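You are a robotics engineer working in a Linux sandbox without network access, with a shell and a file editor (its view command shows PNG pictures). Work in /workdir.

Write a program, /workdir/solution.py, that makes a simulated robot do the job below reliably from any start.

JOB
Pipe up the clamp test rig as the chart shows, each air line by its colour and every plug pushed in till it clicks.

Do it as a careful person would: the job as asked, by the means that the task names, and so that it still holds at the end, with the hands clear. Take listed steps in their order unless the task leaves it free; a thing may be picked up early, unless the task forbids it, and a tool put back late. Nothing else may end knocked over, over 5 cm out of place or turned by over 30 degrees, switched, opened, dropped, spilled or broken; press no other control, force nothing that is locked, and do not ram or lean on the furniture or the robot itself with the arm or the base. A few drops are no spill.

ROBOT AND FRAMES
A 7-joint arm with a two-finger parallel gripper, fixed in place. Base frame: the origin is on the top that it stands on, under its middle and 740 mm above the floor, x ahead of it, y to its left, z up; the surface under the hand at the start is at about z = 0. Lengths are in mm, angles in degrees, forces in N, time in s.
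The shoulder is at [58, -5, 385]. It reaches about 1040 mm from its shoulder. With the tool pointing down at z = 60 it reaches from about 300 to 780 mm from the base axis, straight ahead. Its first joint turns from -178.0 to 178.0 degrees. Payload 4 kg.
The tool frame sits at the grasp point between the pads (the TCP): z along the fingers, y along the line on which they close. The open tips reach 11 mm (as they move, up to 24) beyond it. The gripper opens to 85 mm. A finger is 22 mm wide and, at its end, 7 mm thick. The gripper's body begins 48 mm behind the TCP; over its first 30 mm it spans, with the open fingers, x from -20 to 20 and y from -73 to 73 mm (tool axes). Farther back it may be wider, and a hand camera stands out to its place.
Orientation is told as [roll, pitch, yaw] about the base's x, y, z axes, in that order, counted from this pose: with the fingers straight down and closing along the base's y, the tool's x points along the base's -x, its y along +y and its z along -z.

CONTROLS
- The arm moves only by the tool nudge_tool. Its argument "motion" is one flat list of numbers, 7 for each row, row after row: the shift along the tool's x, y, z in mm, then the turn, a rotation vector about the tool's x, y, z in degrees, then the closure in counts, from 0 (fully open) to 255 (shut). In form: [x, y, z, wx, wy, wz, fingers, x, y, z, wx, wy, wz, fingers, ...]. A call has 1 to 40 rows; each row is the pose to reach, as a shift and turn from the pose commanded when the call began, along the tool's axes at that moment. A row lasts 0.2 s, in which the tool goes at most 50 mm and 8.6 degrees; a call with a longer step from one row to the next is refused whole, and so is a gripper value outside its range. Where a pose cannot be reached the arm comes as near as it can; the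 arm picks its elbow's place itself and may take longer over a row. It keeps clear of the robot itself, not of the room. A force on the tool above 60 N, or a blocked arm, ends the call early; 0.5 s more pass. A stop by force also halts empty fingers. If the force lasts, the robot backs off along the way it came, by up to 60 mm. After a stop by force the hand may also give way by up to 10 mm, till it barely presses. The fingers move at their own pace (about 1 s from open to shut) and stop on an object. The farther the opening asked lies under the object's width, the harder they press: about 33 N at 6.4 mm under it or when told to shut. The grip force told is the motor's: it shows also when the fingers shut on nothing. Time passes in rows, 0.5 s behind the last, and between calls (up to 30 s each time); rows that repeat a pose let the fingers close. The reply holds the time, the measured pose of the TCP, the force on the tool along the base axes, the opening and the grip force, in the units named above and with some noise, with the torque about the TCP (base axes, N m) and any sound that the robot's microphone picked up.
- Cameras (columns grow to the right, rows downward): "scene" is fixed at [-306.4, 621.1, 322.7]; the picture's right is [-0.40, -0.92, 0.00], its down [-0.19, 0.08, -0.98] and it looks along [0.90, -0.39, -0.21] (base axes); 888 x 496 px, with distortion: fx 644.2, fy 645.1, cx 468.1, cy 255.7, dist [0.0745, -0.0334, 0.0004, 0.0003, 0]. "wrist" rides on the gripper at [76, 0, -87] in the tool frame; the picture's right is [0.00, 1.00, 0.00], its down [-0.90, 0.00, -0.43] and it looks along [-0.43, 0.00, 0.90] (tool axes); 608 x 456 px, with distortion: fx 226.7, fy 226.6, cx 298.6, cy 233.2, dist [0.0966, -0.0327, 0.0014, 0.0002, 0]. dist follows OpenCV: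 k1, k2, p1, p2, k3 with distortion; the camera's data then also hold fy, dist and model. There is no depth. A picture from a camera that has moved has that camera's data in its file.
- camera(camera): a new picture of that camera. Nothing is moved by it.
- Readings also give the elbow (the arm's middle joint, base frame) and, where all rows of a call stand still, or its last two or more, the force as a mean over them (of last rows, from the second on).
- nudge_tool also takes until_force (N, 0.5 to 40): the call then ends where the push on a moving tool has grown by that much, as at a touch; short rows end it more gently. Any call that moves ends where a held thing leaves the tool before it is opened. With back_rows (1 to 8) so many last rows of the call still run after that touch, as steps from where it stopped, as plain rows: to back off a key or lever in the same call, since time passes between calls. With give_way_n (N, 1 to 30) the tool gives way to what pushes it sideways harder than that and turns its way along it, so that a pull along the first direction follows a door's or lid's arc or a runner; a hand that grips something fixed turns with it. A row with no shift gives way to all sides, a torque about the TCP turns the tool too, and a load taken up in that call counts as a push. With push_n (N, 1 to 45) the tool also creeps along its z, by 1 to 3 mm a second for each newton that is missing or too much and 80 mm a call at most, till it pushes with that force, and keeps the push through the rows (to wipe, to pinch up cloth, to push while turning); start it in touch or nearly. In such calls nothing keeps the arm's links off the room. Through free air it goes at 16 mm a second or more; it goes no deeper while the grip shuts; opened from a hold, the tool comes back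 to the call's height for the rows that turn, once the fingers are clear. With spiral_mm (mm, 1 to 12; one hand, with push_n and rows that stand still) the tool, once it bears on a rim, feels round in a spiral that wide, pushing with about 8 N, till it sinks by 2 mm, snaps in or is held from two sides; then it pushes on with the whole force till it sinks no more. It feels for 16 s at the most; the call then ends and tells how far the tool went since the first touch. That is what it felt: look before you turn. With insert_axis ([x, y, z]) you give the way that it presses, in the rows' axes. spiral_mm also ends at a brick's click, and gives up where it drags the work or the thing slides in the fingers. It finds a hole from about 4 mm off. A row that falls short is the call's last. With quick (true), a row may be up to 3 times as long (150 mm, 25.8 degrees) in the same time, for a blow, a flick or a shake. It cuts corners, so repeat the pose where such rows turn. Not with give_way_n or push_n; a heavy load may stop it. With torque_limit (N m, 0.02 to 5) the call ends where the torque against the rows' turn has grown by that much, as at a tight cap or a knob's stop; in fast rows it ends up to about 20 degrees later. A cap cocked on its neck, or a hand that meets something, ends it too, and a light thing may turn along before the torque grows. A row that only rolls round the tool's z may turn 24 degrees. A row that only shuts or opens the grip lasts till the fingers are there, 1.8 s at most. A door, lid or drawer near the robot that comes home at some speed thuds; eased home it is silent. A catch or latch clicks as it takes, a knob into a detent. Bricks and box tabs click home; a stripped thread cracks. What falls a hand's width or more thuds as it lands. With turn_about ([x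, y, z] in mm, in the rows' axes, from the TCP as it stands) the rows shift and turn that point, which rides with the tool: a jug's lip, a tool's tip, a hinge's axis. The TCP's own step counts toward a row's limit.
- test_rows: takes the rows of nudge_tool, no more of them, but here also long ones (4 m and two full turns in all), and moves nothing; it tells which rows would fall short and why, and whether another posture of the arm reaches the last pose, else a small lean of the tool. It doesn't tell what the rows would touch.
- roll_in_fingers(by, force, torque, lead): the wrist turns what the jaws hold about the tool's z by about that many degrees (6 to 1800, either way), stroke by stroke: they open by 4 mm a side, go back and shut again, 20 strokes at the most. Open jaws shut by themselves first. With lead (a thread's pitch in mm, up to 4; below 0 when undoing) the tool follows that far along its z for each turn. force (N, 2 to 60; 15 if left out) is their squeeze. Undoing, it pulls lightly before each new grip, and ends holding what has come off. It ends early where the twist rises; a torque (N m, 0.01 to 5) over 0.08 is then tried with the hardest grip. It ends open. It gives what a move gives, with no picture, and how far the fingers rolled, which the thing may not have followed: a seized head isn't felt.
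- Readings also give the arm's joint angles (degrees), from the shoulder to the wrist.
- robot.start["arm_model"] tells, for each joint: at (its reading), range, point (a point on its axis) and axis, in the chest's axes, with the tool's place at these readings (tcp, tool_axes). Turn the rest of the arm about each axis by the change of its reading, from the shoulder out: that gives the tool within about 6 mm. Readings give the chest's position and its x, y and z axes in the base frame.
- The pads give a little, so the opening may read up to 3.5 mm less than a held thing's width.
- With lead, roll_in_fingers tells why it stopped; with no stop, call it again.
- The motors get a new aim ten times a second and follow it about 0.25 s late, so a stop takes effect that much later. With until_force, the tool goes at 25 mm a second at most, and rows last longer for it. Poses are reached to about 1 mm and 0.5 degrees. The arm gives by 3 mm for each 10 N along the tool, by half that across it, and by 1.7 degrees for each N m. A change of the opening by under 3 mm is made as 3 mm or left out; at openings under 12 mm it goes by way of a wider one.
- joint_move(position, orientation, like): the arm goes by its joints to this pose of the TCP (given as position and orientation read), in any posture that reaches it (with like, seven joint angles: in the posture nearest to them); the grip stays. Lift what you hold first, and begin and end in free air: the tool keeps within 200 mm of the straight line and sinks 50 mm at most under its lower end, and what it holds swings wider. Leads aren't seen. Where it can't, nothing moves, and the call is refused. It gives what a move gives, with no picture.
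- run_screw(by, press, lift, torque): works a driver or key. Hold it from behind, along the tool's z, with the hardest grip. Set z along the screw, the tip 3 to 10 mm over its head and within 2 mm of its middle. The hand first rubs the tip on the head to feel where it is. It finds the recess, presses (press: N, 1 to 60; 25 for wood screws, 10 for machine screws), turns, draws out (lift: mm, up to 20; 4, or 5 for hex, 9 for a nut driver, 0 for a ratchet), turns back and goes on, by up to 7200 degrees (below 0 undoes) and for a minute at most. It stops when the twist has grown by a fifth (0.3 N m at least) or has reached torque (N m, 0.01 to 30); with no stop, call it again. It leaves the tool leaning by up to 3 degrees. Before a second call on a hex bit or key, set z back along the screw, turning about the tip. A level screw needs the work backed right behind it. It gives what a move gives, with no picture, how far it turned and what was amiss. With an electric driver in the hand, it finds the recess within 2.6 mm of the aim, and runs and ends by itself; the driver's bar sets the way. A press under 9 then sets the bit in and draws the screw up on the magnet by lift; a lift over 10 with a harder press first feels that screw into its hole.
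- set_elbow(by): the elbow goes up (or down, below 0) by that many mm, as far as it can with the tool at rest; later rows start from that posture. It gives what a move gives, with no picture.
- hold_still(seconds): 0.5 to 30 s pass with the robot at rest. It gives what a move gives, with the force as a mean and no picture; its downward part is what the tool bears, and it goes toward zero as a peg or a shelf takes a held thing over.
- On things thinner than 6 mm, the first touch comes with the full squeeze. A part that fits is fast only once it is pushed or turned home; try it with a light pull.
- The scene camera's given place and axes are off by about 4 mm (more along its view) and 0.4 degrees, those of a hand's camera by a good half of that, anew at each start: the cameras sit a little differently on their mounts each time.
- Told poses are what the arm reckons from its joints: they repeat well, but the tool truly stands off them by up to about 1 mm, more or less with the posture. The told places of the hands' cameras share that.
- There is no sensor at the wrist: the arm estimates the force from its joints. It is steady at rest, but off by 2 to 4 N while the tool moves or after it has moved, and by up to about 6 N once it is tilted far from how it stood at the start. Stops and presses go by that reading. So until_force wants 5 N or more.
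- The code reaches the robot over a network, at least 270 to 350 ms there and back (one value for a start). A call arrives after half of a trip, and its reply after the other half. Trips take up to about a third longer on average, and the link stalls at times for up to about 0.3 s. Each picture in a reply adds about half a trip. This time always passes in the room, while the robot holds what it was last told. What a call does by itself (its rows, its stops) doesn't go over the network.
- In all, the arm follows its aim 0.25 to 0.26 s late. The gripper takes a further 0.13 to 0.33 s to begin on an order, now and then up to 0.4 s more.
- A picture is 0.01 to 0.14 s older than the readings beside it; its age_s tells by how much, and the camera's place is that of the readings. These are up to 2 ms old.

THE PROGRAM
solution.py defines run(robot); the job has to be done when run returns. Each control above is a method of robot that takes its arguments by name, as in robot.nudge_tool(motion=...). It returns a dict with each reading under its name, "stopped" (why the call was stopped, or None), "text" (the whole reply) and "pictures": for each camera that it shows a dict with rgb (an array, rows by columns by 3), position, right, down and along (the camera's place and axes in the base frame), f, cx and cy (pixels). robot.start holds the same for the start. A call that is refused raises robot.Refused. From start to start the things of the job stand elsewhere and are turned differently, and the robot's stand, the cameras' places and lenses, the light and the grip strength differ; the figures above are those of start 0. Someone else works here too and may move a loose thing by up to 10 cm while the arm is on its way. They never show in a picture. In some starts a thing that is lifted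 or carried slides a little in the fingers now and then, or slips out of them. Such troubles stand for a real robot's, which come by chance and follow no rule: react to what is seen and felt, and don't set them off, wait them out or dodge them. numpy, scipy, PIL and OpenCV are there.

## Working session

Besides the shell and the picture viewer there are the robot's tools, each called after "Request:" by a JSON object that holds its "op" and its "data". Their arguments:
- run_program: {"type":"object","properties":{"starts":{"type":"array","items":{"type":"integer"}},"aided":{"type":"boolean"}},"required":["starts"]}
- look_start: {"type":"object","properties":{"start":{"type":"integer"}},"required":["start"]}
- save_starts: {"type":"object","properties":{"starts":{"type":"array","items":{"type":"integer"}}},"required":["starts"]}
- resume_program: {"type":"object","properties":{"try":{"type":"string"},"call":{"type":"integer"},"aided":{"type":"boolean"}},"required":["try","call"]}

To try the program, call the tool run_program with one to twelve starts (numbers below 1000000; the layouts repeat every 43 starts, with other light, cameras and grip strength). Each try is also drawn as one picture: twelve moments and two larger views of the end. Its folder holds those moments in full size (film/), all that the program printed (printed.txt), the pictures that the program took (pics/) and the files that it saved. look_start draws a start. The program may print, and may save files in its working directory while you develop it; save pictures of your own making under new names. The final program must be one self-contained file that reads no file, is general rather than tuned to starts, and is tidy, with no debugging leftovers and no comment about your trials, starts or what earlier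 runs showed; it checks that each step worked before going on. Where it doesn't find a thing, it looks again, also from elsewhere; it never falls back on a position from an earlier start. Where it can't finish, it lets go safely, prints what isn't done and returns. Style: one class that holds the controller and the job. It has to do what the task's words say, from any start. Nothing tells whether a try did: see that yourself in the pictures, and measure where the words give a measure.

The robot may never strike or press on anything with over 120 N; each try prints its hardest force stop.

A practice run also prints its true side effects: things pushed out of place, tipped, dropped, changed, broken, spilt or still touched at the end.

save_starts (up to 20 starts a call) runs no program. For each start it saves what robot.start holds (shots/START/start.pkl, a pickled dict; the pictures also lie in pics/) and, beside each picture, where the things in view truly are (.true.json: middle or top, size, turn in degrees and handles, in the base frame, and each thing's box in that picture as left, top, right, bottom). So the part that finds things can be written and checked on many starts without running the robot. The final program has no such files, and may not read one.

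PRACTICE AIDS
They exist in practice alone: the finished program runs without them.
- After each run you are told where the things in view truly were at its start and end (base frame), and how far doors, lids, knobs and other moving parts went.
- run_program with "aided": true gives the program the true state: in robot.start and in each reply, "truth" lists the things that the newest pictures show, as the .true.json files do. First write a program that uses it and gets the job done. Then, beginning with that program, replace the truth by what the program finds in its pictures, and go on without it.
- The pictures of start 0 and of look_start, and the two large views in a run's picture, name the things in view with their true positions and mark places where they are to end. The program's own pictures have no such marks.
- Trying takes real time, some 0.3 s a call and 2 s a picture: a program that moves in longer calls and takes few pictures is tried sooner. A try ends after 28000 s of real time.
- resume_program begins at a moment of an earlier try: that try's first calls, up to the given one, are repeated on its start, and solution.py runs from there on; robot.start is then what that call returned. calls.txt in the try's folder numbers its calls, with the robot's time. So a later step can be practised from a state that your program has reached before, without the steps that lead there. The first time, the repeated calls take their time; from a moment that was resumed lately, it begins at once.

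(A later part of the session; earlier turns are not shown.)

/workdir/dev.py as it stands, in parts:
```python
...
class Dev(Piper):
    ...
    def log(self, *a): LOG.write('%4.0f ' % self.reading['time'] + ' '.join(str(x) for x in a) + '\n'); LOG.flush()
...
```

Request:
{"op": "run_program", "data": {"starts": [13,17,9,14,5,1], "aided": true}}

```text
start 13: the program ran to its end; ended at 1052 s after 551 calls; force stops 0; side effects: none; picture: runs/011_start13/film.png
truly, at the start (base frame, mm): blue air line middle [583.0, -166.0, 4.0]; blue air plug middle [722.0, -290.0, 8.0], turned -136.0 degrees; blue air plug middle [431.0, -57.0, 8.0], turned -124.0 degrees; red air line middle [484.0, -38.0, 5.0]; red air plug middle [579.0, -197.0, 8.0], turned -161.0 degrees; red air plug middle [363.0, 104.0, 8.0], turned -133.0 degrees; yellow air line middle [537.0, 21.0, 4.0]; yellow air plug middle [662.0, -137.0, 8.0], turned -142.0 degrees; yellow air plug middle [412.0, 180.0, 8.0], turned -142.0 degrees
truly, at the end (base frame, mm): blue air line middle [652.0, -149.0, 35.0]; blue air plug middle [633.0, -265.0, 45.0], turned 135.0 degrees; blue air plug middle [527.0, -159.0, 45.0], turned -46.0 degrees; red air line middle [506.0, -4.0, 33.0]; red air plug middle [495.0, -127.0, 45.0], turned 139.0 degrees; red air plug middle [409.0, -41.0, 45.0], turned -42.0 degrees; yellow air line middle [480.0, 28.0, 35.0]; yellow air plug middle [463.0, -95.0, 45.0], turned 134.0 degrees; yellow air plug middle [341.0, 27.0, 45.0], turned -44.0 degrees; piping chart middle [352.0, -306.0, 133.0], turned 134.0 degrees
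Trying again: the fingers did not close on the line.
Trying again: the fingers came down on something.
Trying again: the hand fell short of its aim.
All six plugs have clicked in.

start 17: the program ran to its end; ended at 821 s after 410 calls; force stops 0; side effects: none; picture: runs/011_start17/film.png
truly, at the start (base frame, mm): blue air line middle [283.0, 405.0, 5.0]; blue air plug middle [296.0, 219.0, 8.0], turned -175.0 degrees; blue air plug middle [276.0, 592.0, 14.0], turned -177.0 degrees; red air line middle [277.0, 626.0, 8.0]; red air plug middle [254.0, 443.0, 8.0], turned -10.0 degrees; red air plug middle [266.0, 812.0, 8.0], turned -175.0 degrees; yellow air line middle [300.0, 474.0, 4.0]; yellow air plug middle [338.0, 276.0, 8.0], turned -171.0 degrees; yellow air plug middle [255.0, 671.0, 8.0], turned -167.0 degrees; piping chart middle [-103.0, 457.0, 133.0], turned 95.0 degrees
truly, at the end (base frame, mm): blue air line middle [305.0, 333.0, 34.0]; blue air plug middle [210.0, 265.0, 45.0], turned 88.0 degrees; blue air plug middle [210.0, 415.0, 45.0], turned -90.0 degrees; red air line middle [307.0, 514.0, 35.0]; red air plug middle [210.0, 460.0, 45.0], turned 88.0 degrees; red air plug middle [210.0, 582.0, 45.0], turned -90.0 degrees; yellow air line middle [311.0, 585.0, 30.0]; yellow air plug middle [210.0, 505.0, 45.0], turned 91.0 degrees; yellow air plug middle [210.0, 678.0, 45.0], turned -90.0 degrees
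Trying again: the line slipped out of the fingers.
Trying again: the hand fell short of its aim.
Trying again: stopped in row 5: the held thing left the tool; the commanded pose is now the measured one.
All six plugs have clicked in.

start 9: the program ran to its end; ended at 1012 s after 500 calls; force stops 0; side effects: none; picture: runs/011_start9/film.png
truly, at the start (base frame, mm): blue air line middle [559.0, 382.0, 4.0]; blue air plug middle [746.0, 391.0, 8.0], turned -87.0 degrees; blue air plug middle [372.0, 373.0, 8.0], turned -88.0 degrees; red air line middle [362.0, 407.0, 6.0]; red air plug middle [539.0, 347.0, 8.0], turned -116.0 degrees; red air plug middle [186.0, 468.0, 8.0], turned -110.0 degrees; yellow air line middle [560.0, 493.0, 4.0]; yellow air plug middle [761.0, 474.0, 8.0], turned -96.0 degrees; yellow air plug middle [359.0, 513.0, 8.0], turned -96.0 degrees; radius wheel middle [-200.0, 425.0, 43.0], turned 180.0 degrees; vee wheel middle [-200.0, 345.0, 50.0], turned 180.0 degrees; flat wheel middle [-200.0, 265.0, 55.0], turned 180.0 degrees
truly, at the end (base frame, mm): blue air line middle [565.0, 406.0, 34.0]; blue air plug middle [635.0, 310.0, 45.0], turned -178.0 degrees; blue air plug middle [485.0, 310.0, 45.0], turned -1.0 degrees; red air line middle [361.0, 404.0, 34.0]; red air plug middle [440.0, 310.0, 45.0], turned -177.0 degrees; red air plug middle [318.0, 310.0, 45.0], turned 3.0 degrees; yellow air line middle [317.0, 410.0, 37.0]; yellow air plug middle [395.0, 310.0, 46.0], turned 177.0 degrees; yellow air plug middle [222.0, 310.0, 45.0], turned -2.0 degrees
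Trying again: the fingers came down on something.
All six plugs have clicked in.

start 14: the program ran to its end; ended at 811 s after 399 calls; force stops 0; side effects: none; picture: runs/011_start14/film.png
truly, at the start (base frame, mm): blue air line middle [436.0, -30.0, 5.0]; blue air plug middle [586.0, -143.0, 8.0], turned -125.0 degrees; blue air plug middle [296.0, 92.0, 14.0], turned -131.0 degrees; red air line middle [303.0, 84.0, 4.0]; red air plug middle [459.0, -19.0, 8.0], turned -123.0 degrees; red air plug middle [144.0, 184.0, 8.0], turned -123.0 degrees; yellow air line middle [571.0, -76.0, 4.0]; yellow air plug middle [690.0, -239.0, 8.0], turned -144.0 degrees; yellow air plug middle [453.0, 88.0, 8.0], turned -144.0 degrees; piping chart middle [263.0, -371.0, 133.0], turned 126.0 degrees
truly, at the end (base frame, mm): blue air line middle [546.0, -114.0, 35.0]; blue air plug middle [527.0, -230.0, 45.0], turned 135.0 degrees; blue air plug middle [421.0, -123.0, 45.0], turned -47.0 degrees; red air line middle [418.0, 15.0, 30.0]; red air plug middle [389.0, -92.0, 45.0], turned 136.0 degrees; red air plug middle [303.0, -6.0, 45.0], turned -44.0 degrees; yellow air line middle [371.0, 69.0, 32.0]; yellow air plug middle [357.0, -60.0, 45.0], turned 137.0 degrees; yellow air plug middle [235.0, 62.0, 45.0], turned -44.0 degrees
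Trying again: there is no way to take hold of the line.
Trying again: there is no way to take hold of the line.
Trying again: there is no way to take hold of the line.
Trying again: there is no way to take hold of the line.
Trying again: there is no way to take hold of the line.
Trying again: there is no way to take hold of the line.
Trying again: there is no way to take hold of the line.
Trying again: there is no way to take hold of the line.
Trying again: there is no way to take hold of the line.
Trying again: there is no way to take hold of the line.
Trying again: there is no way to take hold of the line.
Trying again: there is no way to take hold of the line.
Trying again: the fingers came down on something.
Trying again: there is no way to take hold of the line.
Trying again: there is no way to take hold of the line.
Trying again: there is no way to take hold of the line.
Trying again: there is no way to take hold of the line.
Trying again: there is no way to take hold of the line.
Trying again: there is no way to take hold of the line.
Trying again: there is no way to take hold of the line.
Trying again: there is no way to take hold of the line.
Trying again: there is no way to take hold of the line.
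Trying again: there is no way to take hold of the line.
Trying again: there is no way to take hold of the line.
Trying again: there is no way to take hold of the line.
Trying again: there is no way to take hold of the line.
Trying again: there is no way to take hold of the line.
All six plugs have clicked in.

start 5: the program ran to its end; ended at 902 s after 467 calls; force stops 0; side effects: none; picture: runs/011_start5/film.png
truly, at the start (base frame, mm): blue air line middle [579.0, -253.0, 4.0]; blue air plug middle [672.0, -415.0, 8.0], turned -153.0 degrees; blue air plug middle [484.0, -93.0, 8.0], turned -150.0 degrees; red air line middle [483.0, 18.0, 4.0]; red air plug middle [584.0, -140.0, 8.0], turned -147.0 degrees; red air plug middle [382.0, 175.0, 8.0], turned -147.0 degrees; yellow air line middle [627.0, -100.0, 6.0]; yellow air plug middle [798.0, -207.0, 8.0], turned -124.0 degrees; yellow air plug middle [443.0, -17.0, 8.0], turned -112.0 degrees; piping chart middle [278.0, -316.0, 133.0], turned 129.0 degrees
truly, at the end (base frame, mm): blue air line middle [617.0, -184.0, 36.0]; blue air plug middle [598.0, -300.0, 45.0], turned 135.0 degrees; blue air plug middle [492.0, -194.0, 45.0], turned -46.0 degrees; red air line middle [489.0, -55.0, 31.0]; red air plug middle [460.0, -162.0, 45.0], turned 136.0 degrees; red air plug middle [373.0, -76.0, 45.0], turned -43.0 degrees; yellow air line middle [442.0, -2.0, 34.0]; yellow air plug middle [428.0, -131.0, 45.0], turned 134.0 degrees; yellow air plug middle [306.0, -8.0, 45.0], turned -45.0 degrees; piping chart middle [278.0, -316.0, 133.0], turned 129.0 degrees
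All six plugs have clicked in.

start 1: the program ran to its end; ended at 862 s after 439 calls; force stops 0; side effects: none; picture: runs/011_start1/film.png
truly, at the start (base frame, mm): blue air line middle [446.0, 293.0, 4.0]; blue air plug middle [631.0, 318.0, 8.0], turned -82.0 degrees; blue air plug middle [261.0, 267.0, 8.0], turned -82.0 degrees; red air line middle [344.0, 253.0, 4.0]; red air plug middle [531.0, 253.0, 8.0], turned -90.0 degrees; red air plug middle [157.0, 252.0, 8.0], turned -90.0 degrees; yellow air line middle [431.0, 395.0, 4.0]; yellow air plug middle [632.0, 410.0, 8.0], turned -86.0 degrees; yellow air plug middle [229.0, 380.0, 8.0], turned -86.0 degrees
truly, at the end (base frame, mm): blue air line middle [566.0, 306.0, 36.0]; blue air plug middle [635.0, 210.0, 45.0], turned 180.0 degrees; blue air plug middle [485.0, 210.0, 45.0], turned -2.0 degrees; red air line middle [386.0, 307.0, 31.0]; red air plug middle [440.0, 210.0, 45.0], turned -180.0 degrees; red air plug middle [318.0, 210.0, 45.0], turned 83.0 degrees; yellow air line middle [316.0, 311.0, 34.0]; yellow air plug middle [395.0, 210.0, 45.0], turned -179.0 degrees; yellow air plug middle [222.0, 210.0, 45.0], turned -1.0 degrees
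Trying again: stopped in row 4: the held thing left the tool; the commanded pose is now the measured one.
Trying again: stopped in row 4: the held thing left the tool; the commanded pose is now the measured one.
All six plugs have clicked in.
```

```bash
cd /workdir; cat > lg.sh <<'EOF'
#!/bin/sh
grep -v -e '   go' -e RIG -e in_hand runs/$1/log.txt | sed -e 's/ J (.*//' -e 's/ held ([^)]*)//' -e 's/ flip 0//' -e 's/behind 0 //' -e 's/open 28 //' -e 's/SURVEY//' -e 's/ {.*//' | awk '/ take /{t=$0; sub(/^ *[0-9]+ +/,"",t); printf "        %s", t; next} / lay /{t=$0; sub(/^ *[0-9]+ +/,"",t); print " -> " t; next} {print}' | cut -c1-170
EOF
chmod +x lg.sh; ./lg.sh 011_start5
```

```text
  30 PIPING
  32 #0 b (-124 -14 198) (220 76 15) | r<y (132 117 193) (481 193 12) | y (-65 217 169) (303 107 333)
        take blue 1 (219 76 25 375 0 0) square w 17.6 -> lay (371 72) 360
  60 #1 b (18 34 191) (372 73 1) | r<y (132 117 193) (481 193 12) | y (-65 216 169) (303 106 333)
        take yellow 1 (303 107 25 333 0 0) square w 17.6 -> lay (644 218) 360
  88 #2 b (18 35 191) (372 73 1) | r (132 117 193) (481 193 12) | y (259 214 181) (644 219 1)
        take red 1 (452 188 25 375 0 0) behind 36 open 15 ROUGH w 4.8 -> lay (568 168) 360
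 114 #3 b (18 34 191) (372 73 1) | r (206 143 191) (561 168 359) | y (258 214 182) (644 218 2)
        take red 0 (205 143 25 190 0 0) square w 17.6 -> lay (195 168) 185
 139 #4 b (18 35 191) (372 73 1) | r (196 168 185) (553 170 358) | y (258 214 182) (644 219 1)
        take blue 0 (15 44 31 190 0 24) ROUGH w 15.1 -> lay (8 75) 185
 162 #5 b (19 65 187) (374 73 1) | r (196 168 185) (552 170 358) | y (258 214 181) (644 219 2)
        take blue 0 (21 65 26 187 12 0) ROUGH w 17.6 -> lay (10 75) 185
 188 #6 b (11 73 186) (367 74 357) | r (196 168 185) (552 170 359) | y (258 214 182) (644 219 1)
        take blue 0 (9 73 25 185 0 0) square w 17.6 218  PLUG blue 0 True CLICK
 221 #7 b (-27 6 267) (270 146 352) | r (196 168 185) (552 170 358) | y (258 214 181) (644 219 2)
        take blue 1 (269 147 25 352 0 0) square w 17.6 249  PLUG blue 1 True CLICK
 252 #8 b (-26 7 269) (139 6 270) | r (196 168 185) (553 170 358) | y (258 214 181) (644 219 2)
        take red 1 (552 171 25 358 0 0) square w 17.6 -> lay (568 95) 360
 278 #9 b (-27 7 269) (138 6 270) | r (223 165 161) (569 94 359) | y (258 214 181) (644 219 2)
        take red 0 (221 165 25 161 0 0) square w 17.6 -> lay (203 95) 185
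 304 #10 b (-26 7 269) (138 6 270) | r (204 95 186) (560 95 358) | y (258 214 181) (644 219 2)
        take red 0 (203 94 25 186 0 0) square w 17.6 333  PLUG red 2 True CLICK
 336 #11 b (-26 6 269) (138 5 270) | r (188 6 270) (462 161 357) | y (258 214 181) (644 219 1)
        take red 1 (461 162 25 356 0 0) square w 17.1 366  PLUG red 4 True CLICK
 368 #12 b (-26 6 269) (138 6 269) | r (188 6 271) (322 5 271) | y (258 214 182) (644 218 1)
        take yellow 1 (644 220 25 361 0 0) square w 17.6 -> lay (647 120) 360
 395 #13 b (-27 6 268) (138 6 270) | r (188 6 270) (322 5 270) | y (276 211 158) (647 120 1)
        take yellow 0 (275 212 25 159 0 0) square w 17.6 -> lay (253 120) 185
 422 #14 b (-26 7 268) (138 6 269) | r<y (188 6 270) (322 6 271) | y (254 122 183) (639 122 359)
        take yellow 0 (252 122 25 183 0 0) square w 17.6 464  PLUG yellow 3 True NOCLICK
 466 #15 b (-26 6 269) (138 6 269) | r<y (188 6 271) (322 5 270) | y<r (163 101 201) (539 182 4)
        take yellow 1 (539 183 25 364 0 0) square w 17.6 -> lay (647 120) 360
 494 #16 b (-26 6 269) (138 6 270) | r<y (188 6 270) (322 5 271) | y (261 146 175) (646 123 1)
        take yellow 0 (318 144 25 185 0 0) behind 61 open 15 ROUGH w 4.8 -> lay (258 195) 185
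 520 #17 b (-26 6 269) (138 6 269) | r (188 6 270) (322 5 270) | y (261 204 176) (639 125 345)
        take yellow 0 (260 204 25 176 0 0) square w 17.6 -> lay (244 120) 185
 546 #18 b (-26 6 269) (139 6 269) | r<y (188 6 270) (322 6 271) | y (245 124 184) (631 129 359)
        take yellow 0 (243 124 25 185 0 0) square w 17.1 583  PLUG yellow 3 True NOCLICK
 585 #19 b (-26 7 269) (138 7 270) | r<y (188 6 271) (321 6 270) | y<r (162 105 200) (539 185 4)
        take yellow 1 (539 186 25 364 0 0) square w 17.6 -> lay (647 120) 360
 611 #20 b (-26 6 269) (138 6 269) | r<y (188 6 270) (322 5 271) | y (262 146 174) (647 121 1)
        take yellow 0 (318 144 25 185 0 0) behind 58 open 15 ROUGH w 4.8 -> lay (260 195) 185
 636 #21 b (-27 7 269) (138 6 270) | r (188 6 270) (321 6 270) | y (261 203 175) (638 123 346)
        take yellow 0 (260 202 25 175 0 0) square w 17.6 -> lay (243 120) 185
 663 #22 b (-26 7 269) (138 6 269) | r<y (188 6 270) (322 6 270) | y (245 122 184) (631 127 359)
        take yellow 0 (243 122 25 185 0 0) square w 17.6 705  PLUG yellow 3 True NOCLICK
 708 #23 b (-27 7 268) (138 6 269) | r<y (187 6 270) (322 6 271) | y<r (164 107 198) (543 182 4)
        take yellow 1 (542 183 25 364 0 0) square w 17.6 -> lay (647 120) 360
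 734 #24 b (-26 6 268) (139 6 270) | r<y (188 6 270) (322 5 271) | y (261 146 174) (647 122 359)
        take yellow 0 (317 144 25 187 0 0) behind 58 open 15 ROUGH w 4.8 -> lay (259 195) 185
 761 #25 b (-26 6 269) (139 6 269) | r (188 6 271) (322 6 271) | y (262 202 175) (639 124 346)
        take yellow 0 (260 202 25 176 0 0) square w 17.6 -> lay (244 120) 185
 788 #26 b (-27 6 268) (138 6 270) | r<y (187 6 270) (321 5 271) | y (245 123 184) (631 129 360)
        take yellow 0 (243 123 25 185 0 0) square w 17.6 821  PLUG yellow 3 False NOCLICK
 -> lay (241 195) 185
 835 #27 b (-26 7 269) (138 7 269) | r (188 6 271) (322 6 271) | y (242 193 186) (627 216 3)
        take yellow 0 (241 193 25 186 0 0) square w 17.6 865  PLUG yellow 3 True CLICK
 867 #28 b (-26 6 269) (138 6 269) | r<y (188 6 271) (322 5 271) | y (237 6 269) (518 219 9)
        take yellow 1 (518 220 25 369 0 0) square w 17.6 897  PLUG yellow 5 True CLICK
 900 #29 b (-27 6 269) (138 6 270) | r<y (187 6 271) (322 6 270) | y (237 6 270) (427 5 271)
 900 END 6 mast 185 None
 900 TRUE blue [('(-0.5 12.6 45.0)', -90, 90), ('(149.4 12.7 45.0)', 91, 89)]
 900 TRUE red [('(194.7 12.7 45.0)', -91, 91), ('(317.0 12.0 45.0)', 88, 91)]
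 900 TRUE yellow [('(239.2 12.0 45.0)', -89, 89), ('(412.4 12.8 45.0)', 90, 90)]
```

```bash
cd /workdir && awk '$1>=430 && $1<=466' runs/011_start5/log.txt | cut -c1-220;  awk '$1>=800 && $1<=866' runs/011_start5/log.txt | cut -c1-220; grep -h in_hand runs/011_*/log.txt | cut -c6-100
```

```text
 434  take yellow 0 (252 122 25 183 0 0) behind 0 open 28 flip 0 square held (0.0 16.4) w 17.6 J (-32 64 -40 106 68 39 80)
 440   in_hand (0.6 -0.2) true (-1.8 -1.9 -0.1) tilt 79 dh 18 w 17.6
 444    go (240.8 17.5 61.0 270.0 0.0 0.0) {'until_force': 9} -> (240.2 31.2 61.8 269.8 -0.4 -0.2) F (0 1 -3) w 17.6  stopped in row 6: the force on the tool changed by as much as was aske
 446    go (240.2 33.2 61.8 269.8 -0.4 -0.2)  -> (241.0 32.9 61.3 269.8 0.1 -0.1) F (-1 0 -1) w 17.6  
 457    go (240.2 33.2 61.8 269.8 -0.4 -0.2) {'push_n': 25} -> (240.8 25.2 66.2 268.9 -6.7 -0.5) F (1 2 -1) w 17.1  stopped in row 3: it sank and bears again, or is held from two sides; 
 459    go (240.8 0.2 66.2 268.9 -6.7 -0.5) {'until_force': 24} -> (241.5 22.9 67.2 268.0 -8.4 -0.9) F (0 -1 -1) w 17.1  stopped in row 7: the force on the tool changed by as much as was aske
 460    go (241.5 22.9 67.2 268.0 -8.4 -0.9)  -> (241.4 23.1 67.2 268.0 -8.4 -0.9) F (0 -2 -1) w 17.1  
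 464  PLUG yellow 3 True NOCLICK
 466 SURVEY#15 b (-26 6 269) (138 6 269) | r<y (188 6 271) (322 5 270) | y<r (163 101 201) (539 182 4) {0: 20.25, 1: 20.5, 2: 20.25, 4: 19.25}
 800  take yellow 0 (243 123 25 185 0 0) behind 0 open 28 flip 0 square held (0.0 17.4) w 17.6 J (-29 61 -34 105 61 34 85)
 806   in_hand (2.3 1.8) true (0.2 -1.1 -0.8) tilt 80 dh 16 w 17.1
 810    go (239.6 16.8 62.5 270.0 0.0 0.0) {'until_force': 9} -> (240.2 32.7 63.2 269.8 -0.4 -0.1) F (2 3 -1) w 17.1  stopped in row 6: the force on the tool changed by as much as was aske
 812    go (240.2 34.7 63.2 269.8 -0.4 -0.1)  -> (239.6 34.8 62.9 269.8 -0.4 -0.1) F (1 2 -0) w 17.1  
 818    go (240.2 34.7 63.2 269.8 -0.4 -0.1) {'push_n': 25} -> (239.5 27.4 64.8 269.9 -4.0 1.2) F (1 2 -1) w 17.1  stopped in row 3: it sank and bears again, or is held from two sides; 
 821    go (235.3 78.0 79.4 200.0 0.0 0.0)  -> (235.2 77.9 79.5 200.0 0.0 -0.1) F (1 2 -1) w 17.1  
 821  PLUG yellow 3 False NOCLICK
 821  lay (241 195) 185
 835 SURVEY#27 b (-26 7 269) (138 7 269) | r (188 6 271) (322 6 271) | y (242 193 186) (627 216 3) {0: 20.75, 1: 20.5, 2: 20.25, 4: 19.25}
 847  take yellow 0 (241 193 25 186 0 0) behind 0 open 28 flip 0 square held (0.0 17.0) w 17.6 J (-22 64 -36 95 55 40 85)
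 853   in_hand (-0.4 -1.0) true (-0.4 0.1 -0.4) tilt 90 dh 0 w 17.6
 857    go (240.3 18.0 62.0 270.0 0.0 0.0) {'until_force': 9} -> (240.4 25.1 62.7 269.7 -0.3 0.1) F (1 2 -1) w 17.6  stopped in row 7: the force on the tool changed by as much as was aske
 859    go (240.3 0.1 62.0 270.0 0.0 0.0) {'until_force': 24} -> (240.4 18.9 63.2 269.4 -1.7 -0.4) F (1 2 -0) w 17.6 snap stopped in row 7: the force on the tool changed by as much as was aske
 860    go (240.4 18.9 63.2 269.4 -1.7 -0.4)  -> (240.4 18.9 63.1 269.4 -1.7 -0.4) F (1 2 -0) w 17.6  
 865  PLUG yellow 3 True CLICK
  in_hand (-1.7 -3.5) true (-0.6 1.4 0.9) tilt 90 dh -0 w 17.7
  in_hand (-0.4 -1.5) true (-0.3 0.1 -0.3) tilt 90 dh 1 w 17.7
  in_hand (-1.9 -2.8) true (-1.6 0.5 0.1) tilt 90 dh 0 w 17.7
  in_hand (0.1 0.5) true (0.0 -0.9 -0.3) tilt 91 dh -5 w 16.8
  in_hand (0.8 -0.5) true (-1.4 -1.2 -0.6) tilt 80 dh 17 w 17.7
  in_hand (0.3 -1.2) true (-1.4 -1.1 0.3) tilt 80 dh 17 w 17.7
  in_hand (-0.2 -1.8) true (-1.8 -1.7 -0.7) tilt 80 dh 17 w 17.1
  in_hand (-1.4 -2.8) true (-0.0 0.2 -0.8) tilt 90 dh -1 w 17.7
  in_hand (0.1 0.0) true (1.1 -0.3 -0.6) tilt 91 dh -3 w 17.1
  in_hand (0.3 0.0) true (1.2 0.6 -0.7) tilt 90 dh -2 w 17.6
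  in_hand (-0.4 -0.5) true (0.0 -0.2 -0.5) tilt 91 dh -0 w 17.6
  in_hand (2.3 2.5) true (2.8 -0.0 -1.1) tilt 90 dh 0 w 17.6
  in_hand (-1.2 -1.8) true (-0.1 1.7 -0.0) tilt 91 dh -1 w 17.6
  in_hand (2.1 1.0) true (-0.1 -1.7 -0.9) tilt 80 dh 16 w 17.2
  in_hand (3.3 2.8) true (0.5 -1.4 -1.1) tilt 79 dh 17 w 17.6
  in_hand (2.1 1.0) true (0.3 -1.6 -0.7) tilt 80 dh 16 w 17.6
  in_hand (0.6 -0.2) true (-1.2 -1.7 -1.2) tilt 81 dh 16 w 17.6
  in_hand (-0.2 -0.8) true (0.7 0.5 -1.1) tilt 91 dh -1 w 17.6
  in_hand (0.8 0.5) true (0.8 0.7 -0.6) tilt 91 dh -0 w 17.6
  in_hand (-1.4 -1.8) true (-0.4 -0.2 0.4) tilt 90 dh 0 w 17.5
  in_hand (-1.2 -1.5) true (0.3 -0.5 -0.3) tilt 90 dh 1 w 17.5
  in_hand (-2.4 -2.0) true (-0.4 0.4 0.1) tilt 90 dh -1 w 17.5
  in_hand (-1.2 -1.8) true (0.8 1.0 0.4) tilt 91 dh -1 w 17.5
  in_hand (-0.7 -0.5) true (-1.7 -2.0 -0.4) tilt 83 dh 12 w 17.5
  in_hand (-2.7 -3.8) true (-0.7 0.0 0.7) tilt 90 dh 0 w 17.5
  in_hand (-0.9 -3.0) true (0.1 0.2 -0.8) tilt 90 dh -0 w 17.5
  in_hand (0.3 0.0) true (-0.5 -1.0 -0.6) tilt 94 dh 6 w 17.7
  in_hand (-0.7 -2.0) true (-1.8 -0.3 -0.7) tilt 90 dh 0 w 17.7
  in_hand (-3.2 -5.0) true (-0.8 3.0 0.7) tilt 112 dh 2 w 17.7
  in_hand (1.1 0.8) true (0.0 -0.8 -0.3) tilt 92 dh 2 w 17.7
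  in_hand (-0.9 -2.0) true (-1.7 0.5 -0.3) tilt 90 dh -0 w 17.7
  in_hand (0.6 -0.8) true (0.6 0.6 -0.4) tilt 90 dh 0 w 17.7
  in_hand (-0.2 -2.0) true (-0.3 1.5 -0.1) tilt 90 dh 0 w 17.7
  in_hand (-0.2 -1.2) true (0.1 0.9 -0.9) tilt 90 dh -1 w 17.6
  in_hand (-0.7 -1.5) true (-0.6 0.2 -0.7) tilt 90 dh 1 w 17.6
  in_hand (0.1 -0.5) true (-0.0 0.2 -0.6) tilt 90 dh -1 w 17.6
  in_hand (-0.7 -1.0) true (-0.8 -0.0 0.2) tilt 90 dh -0 w 17.6
  in_hand (0.6 -0.2) true (-1.8 -1.9 -0.1) tilt 79 dh 18 w 17.6
  in_hand (1.1 0.2) true (-1.0 -1.5 -0.9) tilt 80 dh 16 w 17.6
  in_hand (1.3 0.5) true (-0.9 -2.0 -0.3) tilt 80 dh 16 w 17.1
  in_hand (2.3 1.8) true (0.2 -1.1 -0.8) tilt 80 dh 16 w 17.1
  in_hand (-0.4 -1.0) true (-0.4 0.1 -0.4) tilt 90 dh 0 w 17.6
  in_hand (-0.7 -1.2) true (-0.6 0.6 0.5) tilt 90 dh -0 w 17.6
  in_hand (-0.4 -1.8) true (-0.7 0.4 0.6) tilt 90 dh -1 w 17.6
  in_hand (-0.2 -1.0) true (-0.5 0.4 0.5) tilt 90 dh -0 w 17.6
  in_hand (-0.4 -1.0) true (0.3 0.3 1.0) tilt 90 dh -0 w 17.6
  in_hand (0.8 0.5) true (1.5 0.6 0.8) tilt 91 dh -1 w 17.6
  in_hand (1.3 -0.5) true (-1.5 -0.9 0.7) tilt 80 dh 16 w 17.6
  in_hand (0.3 -1.0) true (-2.4 -1.3 0.0) tilt 80 dh 16 w 17.6
  in_hand (0.6 -0.5) true (-2.5 -2.2 0.4) tilt 81 dh 15 w 17.6
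  in_hand (0.3 -1.5) true (-2.2 -1.6 0.0) tilt 80 dh 17 w 17.2
  in_hand (-0.4 -1.8) true (-0.9 -0.1 -0.1) tilt 90 dh -1 w 17.6
  in_hand (0.3 -0.8) true (0.2 -0.3 0.2) tilt 90 dh 0 w 17.6
```

View /workdir/runs/011_start5/sheet.png

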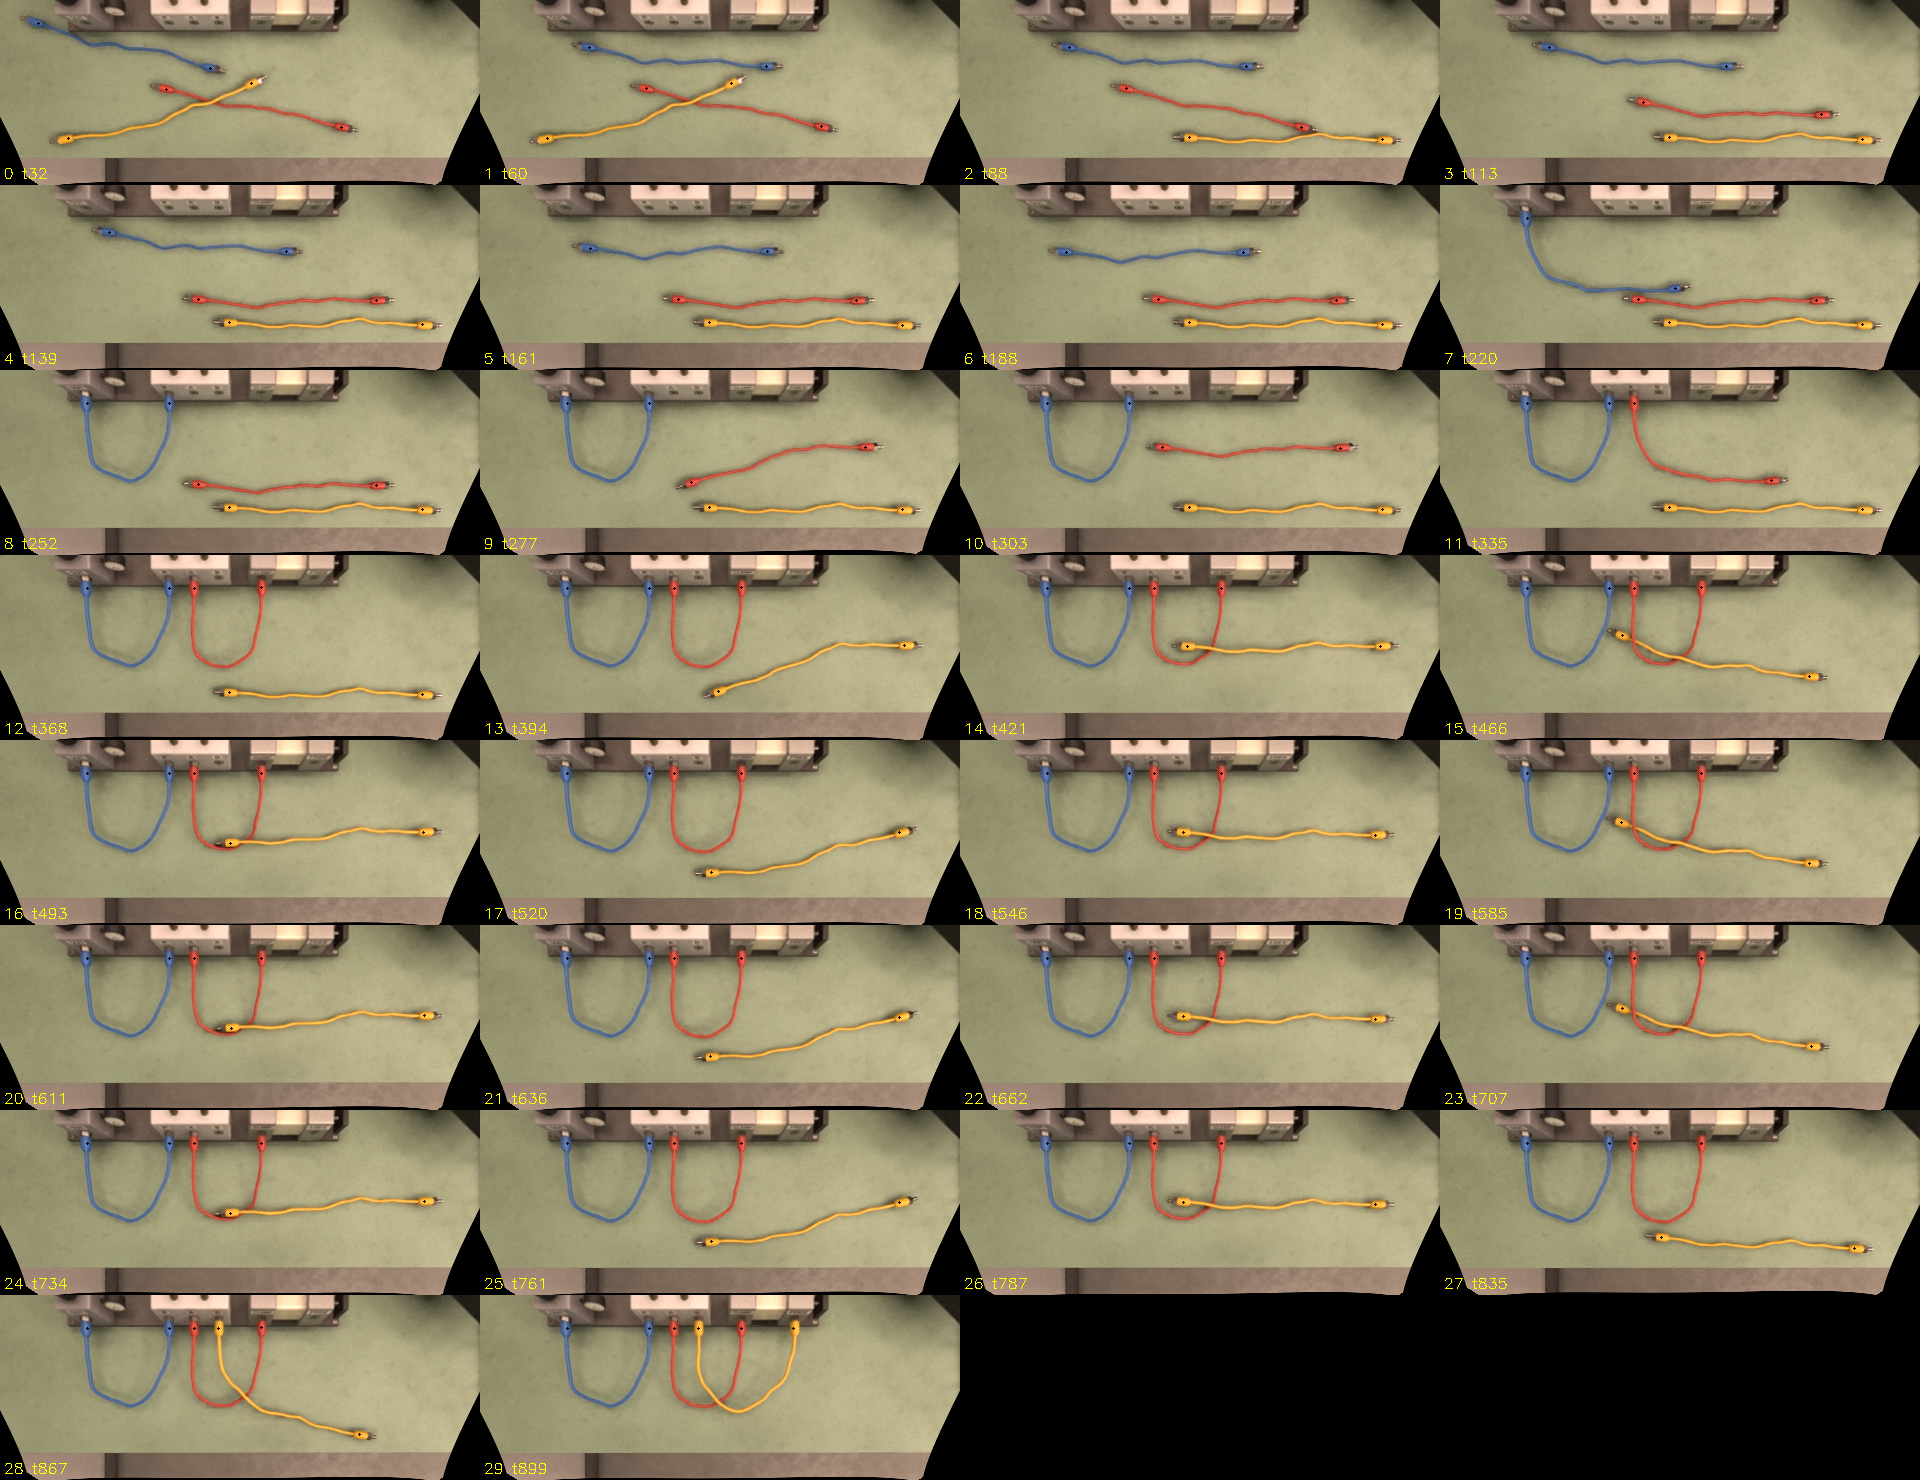

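```bash
cd /workdir && ./lg.sh 011_start14 | awk '/TROUBLE there is no/{c++; if(c>1){skip=1; next}} {if(skip&&/#/){skip=0; if(c%6) next} print}' | head -50; ./lg.sh 011_start17 | head -60
```

```text
  30 PIPING
  33 #0 b (29 113 171) (384 74 357) | r<b (206 111 169) (554 35 348) | y (-113 122 189) (269 183 9)
        take yellow 1 (270 183 25 370 0 0) square w 17.5 -> lay (647 208) 360
  63 #1 b (28 113 171) (384 74 358) | r<b (206 111 170) (554 35 348) | y (259 184 187) (644 209 2)
        take blue 1 (382 76 26 358 12 0) ROUGH w 17.5 -> lay (386 130) 360
  91 #2 b (29 113 187) (385 131 2) | r (206 111 169) (554 35 347) | y (259 184 187) (645 209 1)
        TROUBLE there is no way to take hold of the line 104 #3 b (29 114 187) (384 131 2) | r (205 111 169) (554 35 348) | y (259 185 187) (644 209 2)
        take blue 0 (28 114 25 186 0 0) square w 17.5 286  PLUG blue 0 True CLICK
 290 #15 b (-28 5 269) (265 167 358) | r (206 111 170) (554 35 347) | y (259 185 186) (644 209 2)
 300  TROUBLE the fingers came down on something
 309 #16 b (-28 5 269) (265 166 359) | r (206 111 170) (554 35 348) | y (258 187 186) (644 209 1)
        take blue 1 (224 166 25 363 0 0) behind 42 open 15 ROUGH w 5.3 -> lay (254 145) 352
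 335 #17 b (-28 5 269) (258 155 351) | r (206 111 170) (554 35 347) | y (257 188 184) (643 209 4)
        take blue 1 (259 155 25 352 0 0) square w 17.5 365  PLUG blue 1 True CLICK
 368 #18 b (-28 5 269) (137 5 270) | r (206 111 169) (554 35 348) | y (256 191 182) (642 209 4)
        take red 0 (205 111 25 169 0 0) square w 17.5 590  PLUG red 2 True CLICK
        take red 1 (463 141 25 350 0 0) square w 17.5 624  PLUG red 4 True CLICK
 627 #34 b (-28 5 269) (138 5 270) | r (187 5 270) (321 5 271) | y (257 191 182) (643 209 3)
        take yellow 1 (645 210 25 363 0 0) square w 17.5 -> lay (647 120) 360
 654 #35 b (-28 5 270) (137 5 270) | r (187 5 271) (321 4 271) | y (267 191 163) (644 121 360)
        take yellow 0 (267 191 25 164 0 0) square w 17.5 -> lay (249 120) 185
 683 #36 b (-28 5 269) (138 5 269) | r<y (187 5 271) (321 5 270) | y (250 122 184) (635 122 358)
        take yellow 0 (249 122 25 185 0 0) square w 17.5 713  PLUG yellow 3 True NOCLICK
 716 #37 b (-28 6 269) (137 5 270) | r<y (187 5 271) (321 5 271) | y (238 15 267) (532 168 353)
 732  AGAIN 3 True
 735 #38 b (-28 6 270) (137 5 270) | r<y (187 5 270) (321 5 271) | y (237 5 270) (530 169 355)
        take yellow 1 (532 170 25 355 0 0) square w 17.5 760  PLUG yellow 5 False NOCLICK
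 -> lay (539 155) 348
 774 #39 b (-28 6 270) (138 5 270) | r<y (187 5 271) (321 5 271) | y (237 6 270) (536 157 353)
        take yellow 1 (538 157 25 353 0 0) square w 17.5 806  PLUG yellow 5 True CLICK
 808 #40 b (-28 6 269) (137 5 270) | r<y (187 5 271) (321 5 271) | y (237 5 271) (426 5 270)
 808 END 6 mast 144 None
 808 TRUE blue [('(0.3 10.5 45.0)', -90, 90), ('(150.9 11.1 45.0)', 92, 89)]
 808 TRUE red [('(195.4 10.3 45.0)', -91, 91), ('(317.0 10.1 45.0)', 89, 91)]
 808 TRUE yellow [('(240.7 10.2 45.0)', -92, 91), ('(413.2 10.0 45.0)', 89, 91)]
  30 PIPING
  33 #0 b<r (92 75 182) (450 97 4) | r (-126 67 185) (227 57 344) | y<b<r (15 58 193) (393 138 9)
        take red 1 (228 60 28 344 0 -10) ROUGH w 15.2 -> lay (572 208) 360
  46  TROUBLE the line slipped out of the fingers
  56 #1 b<r (89 74 181) (446 97 1) | r (-127 67 187) (223 49 339) | y<b<r (15 58 193) (393 138 8)
        take red 1 (226 55 29 340 0 -17) open 22 ROUGH w 16.4 -> lay (572 208) 360
  79 #2 b<r (89 75 187) (446 97 358) | r (-128 67 187) (227 71 350) | y<r (15 58 193) (393 138 9)
        take red 1 (47 84 25 363 0 0) behind 184 open 15 ROUGH w 5.3 -> lay (573 208) 360
 109 #3 b (90 76 185) (447 109 5) | r (214 201 184) (571 191 353) | y x(155 87) (393 138 9)
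        take yellow 0 (185 98 25 209 0 0) behind 174 open 15 ROUGH w 5.6 -> lay (-1 130) 185
 140 #4 b (78 163 163) (430 115 2) | r (214 201 184) (571 191 354) | y<b (-1 155 178) (385 131 358)
        take red 1 (571 191 25 353 0 0) square w 17.7 -> lay (575 208) 360
 168 #5 b (78 163 163) (429 115 3) | r (218 201 182) (575 206 358) | y<b (-1 155 178) (385 132 358)
        take blue 1 (355 112 25 355 0 0) behind 80 open 15 ROUGH w 5.3 -> lay (618 78) 360
 195 #6 b (267 153 166) (613 72 354) | r (218 201 183) (575 206 358) | y<b (-1 155 178) (388 133 348)
        take blue 0 (307 142 25 166 0 0) behind 43 open 15 ROUGH w 5.3 -> lay (246 78) 185
 224 #7 b (246 86 177) (603 73 0) | r (218 201 182) (576 206 358) | y<b (-3 151 154) (369 92 4)
        take red 0 (218 201 25 182 0 0) square w 17.7 -> lay (210 218) 185
 251 #8 b (246 87 176) (603 74 0) | r (210 215 186) (566 207 352) | y<b (-4 152 153) (369 92 4)
        take blue 1 (603 77 28 361 0 -10) ROUGH w 17.1 -> lay (618 168) 360
 280 #9 b (271 93 196) (620 164 4) | r (210 215 187) (566 206 352) | y (-4 151 153) (367 90 10)
        take yellow 1 (368 90 25 371 0 0) square w 17.7 -> lay (424 72) 360
 308 #10 b (272 94 195) (620 164 4) | r (210 215 186) (566 207 352) | y (45 130 166) (424 69 358)
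        take blue 0 (299 101 25 197 0 0) behind 32 open 15 ROUGH w 4.7 -> lay (253 168) 185
 336 #11 b (255 165 186) (612 159 352) | r (210 215 186) (566 206 352) | y (48 127 161) (426 66 3)
        take yellow 0 (48 126 25 340 0 0) flip 180 ROUGH w 17.7 -> lay (28 75) 185
 363 #12 b (254 165 186) (611 159 351) | r (210 215 186) (566 207 352) | y (28 72 185) (413 66 355)
        take yellow 0 (28 72 25 183 0 0) square w 17.7 398  PLUG yellow 0 True CLICK
 402 #13 b (255 165 186) (611 159 351) | r (210 215 186) (566 206 352) | y (-28 5 268) (304 118 341)
        take yellow 1 (304 118 25 341 0 0) square w 17.7 431  PLUG yellow 2 True CLICK
 434    MOVE FAILED (280 90 335 270 0 0) -> (281 84 335 270 0 -0) (72 24 16 91 -7 67 -54) the hand fell short of its aim
 438 #14 b (255 165 186) (611 159 352) | r (210 215 186) (566 206 352) | y (-28 6 268) (163 5 269)
        take blue 1 (612 159 25 352 0 0) square w 17.7 -> lay (618 78) 360
 464 #15 b (275 159 154) (618 76 1) | r (210 215 186) (566 206 352) | y (-28 6 268) (162 5 268)
        take blue 0 (275 159 25 334 0 0) flip 180 ROUGH w 17.1 -> lay (252 78) 185
 492 #16 b (250 74 183) (606 70 356) | r (210 215 186) (566 206 352) | y (-28 6 268) (163 6 268)
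        take red 1 (566 206 25 352 0 0) square w 17.7 -> lay (576 140) 360
 518 #17 b (250 74 183) (606 70 356) | r (226 214 163) (576 139 353) | y (-28 6 268) (162 6 268)
        take red 0 (226 213 25 164 0 0) square w 17.7 -> lay (210 140) 185
 544 #18 b (249 74 183) (606 70 356) | r (209 140 186) (566 138 354) | y (-27 6 268) (162 6 269)
        take red 0 (210 139 25 186 0 0) square w 17.7 569  PLUG red 1 False NOCLICK
 -> lay (203 185) 185
 584 #19 b (249 73 184) (606 70 356) | r (203 188 186) (555 241 10) | y (-28 5 267) (162 6 269)
        take red 1 (556 241 25 369 0 0) square w 17.7 -> lay (576 140) 360
 611 #20 b (249 74 183) (606 70 356) | r (223 186 166) (576 138 359) | y (-28 6 268) (162 6 269)
        take red 0 (224 186 25 166 0 0) square w 17.7 -> lay (211 140) 185
 637 #21 b (250 74 183) (606 69 355) | r (211 138 184) (568 138 356) | y (-28 6 268) (162 6 269)
        take red 0 (212 138 25 183 0 0) square w 17.7 670  PLUG red 1 True CLICK
 673 #22 b (250 74 183) (606 70 356) | r (77 4 267) (363 179 360) | y<r (-27 6 268) (162 7 269)
        take red 1 (363 179 25 359 0 0) square w 17.7 704  PLUG red 3 True CLICK
 707 #23 b (249 74 183) (605 70 356) | r (77 5 268) (211 6 268) | y<r (-28 6 268) (162 7 270)
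        take blue 1 (606 73 28 356 0 -10) ROUGH w 16.7 -> lay (618 120) 360
 723    MOVE FAILED (618 124 45 360 0 -10) -> (619 123 45 360 -0 -10) (12 48 2 131 -18 11 97) stopped in row 5: the held thing left the tool; the commande
 723  TROUBLE stopped in row 5: the held thing left the tool; the commanded pose is now the measured one
 732 #24 b (271 77 190) (622 135 11) | r (77 4 268) (211 5 268) | y<r (-28 6 268) (162 6 269)
        take blue 0 (272 77 25 189 0 0) square w 17.7 781  PLUG blue 4 True CLICK
 783 #25 b (261 6 269) (532 172 357) | r (77 4 268) (211 5 268) | y<r (-28 5 268) (162 6 269)
        take blue 1 (532 172 25 358 0 0) square w 17.7 815  PLUG blue 5 True CLICK
 819 #26 b (261 6 269) (425 6 270) | r (77 4 268) (211 5 268) | y<r (-28 5 268) (162 6 269)
 819 END 6 mast 119 None
```

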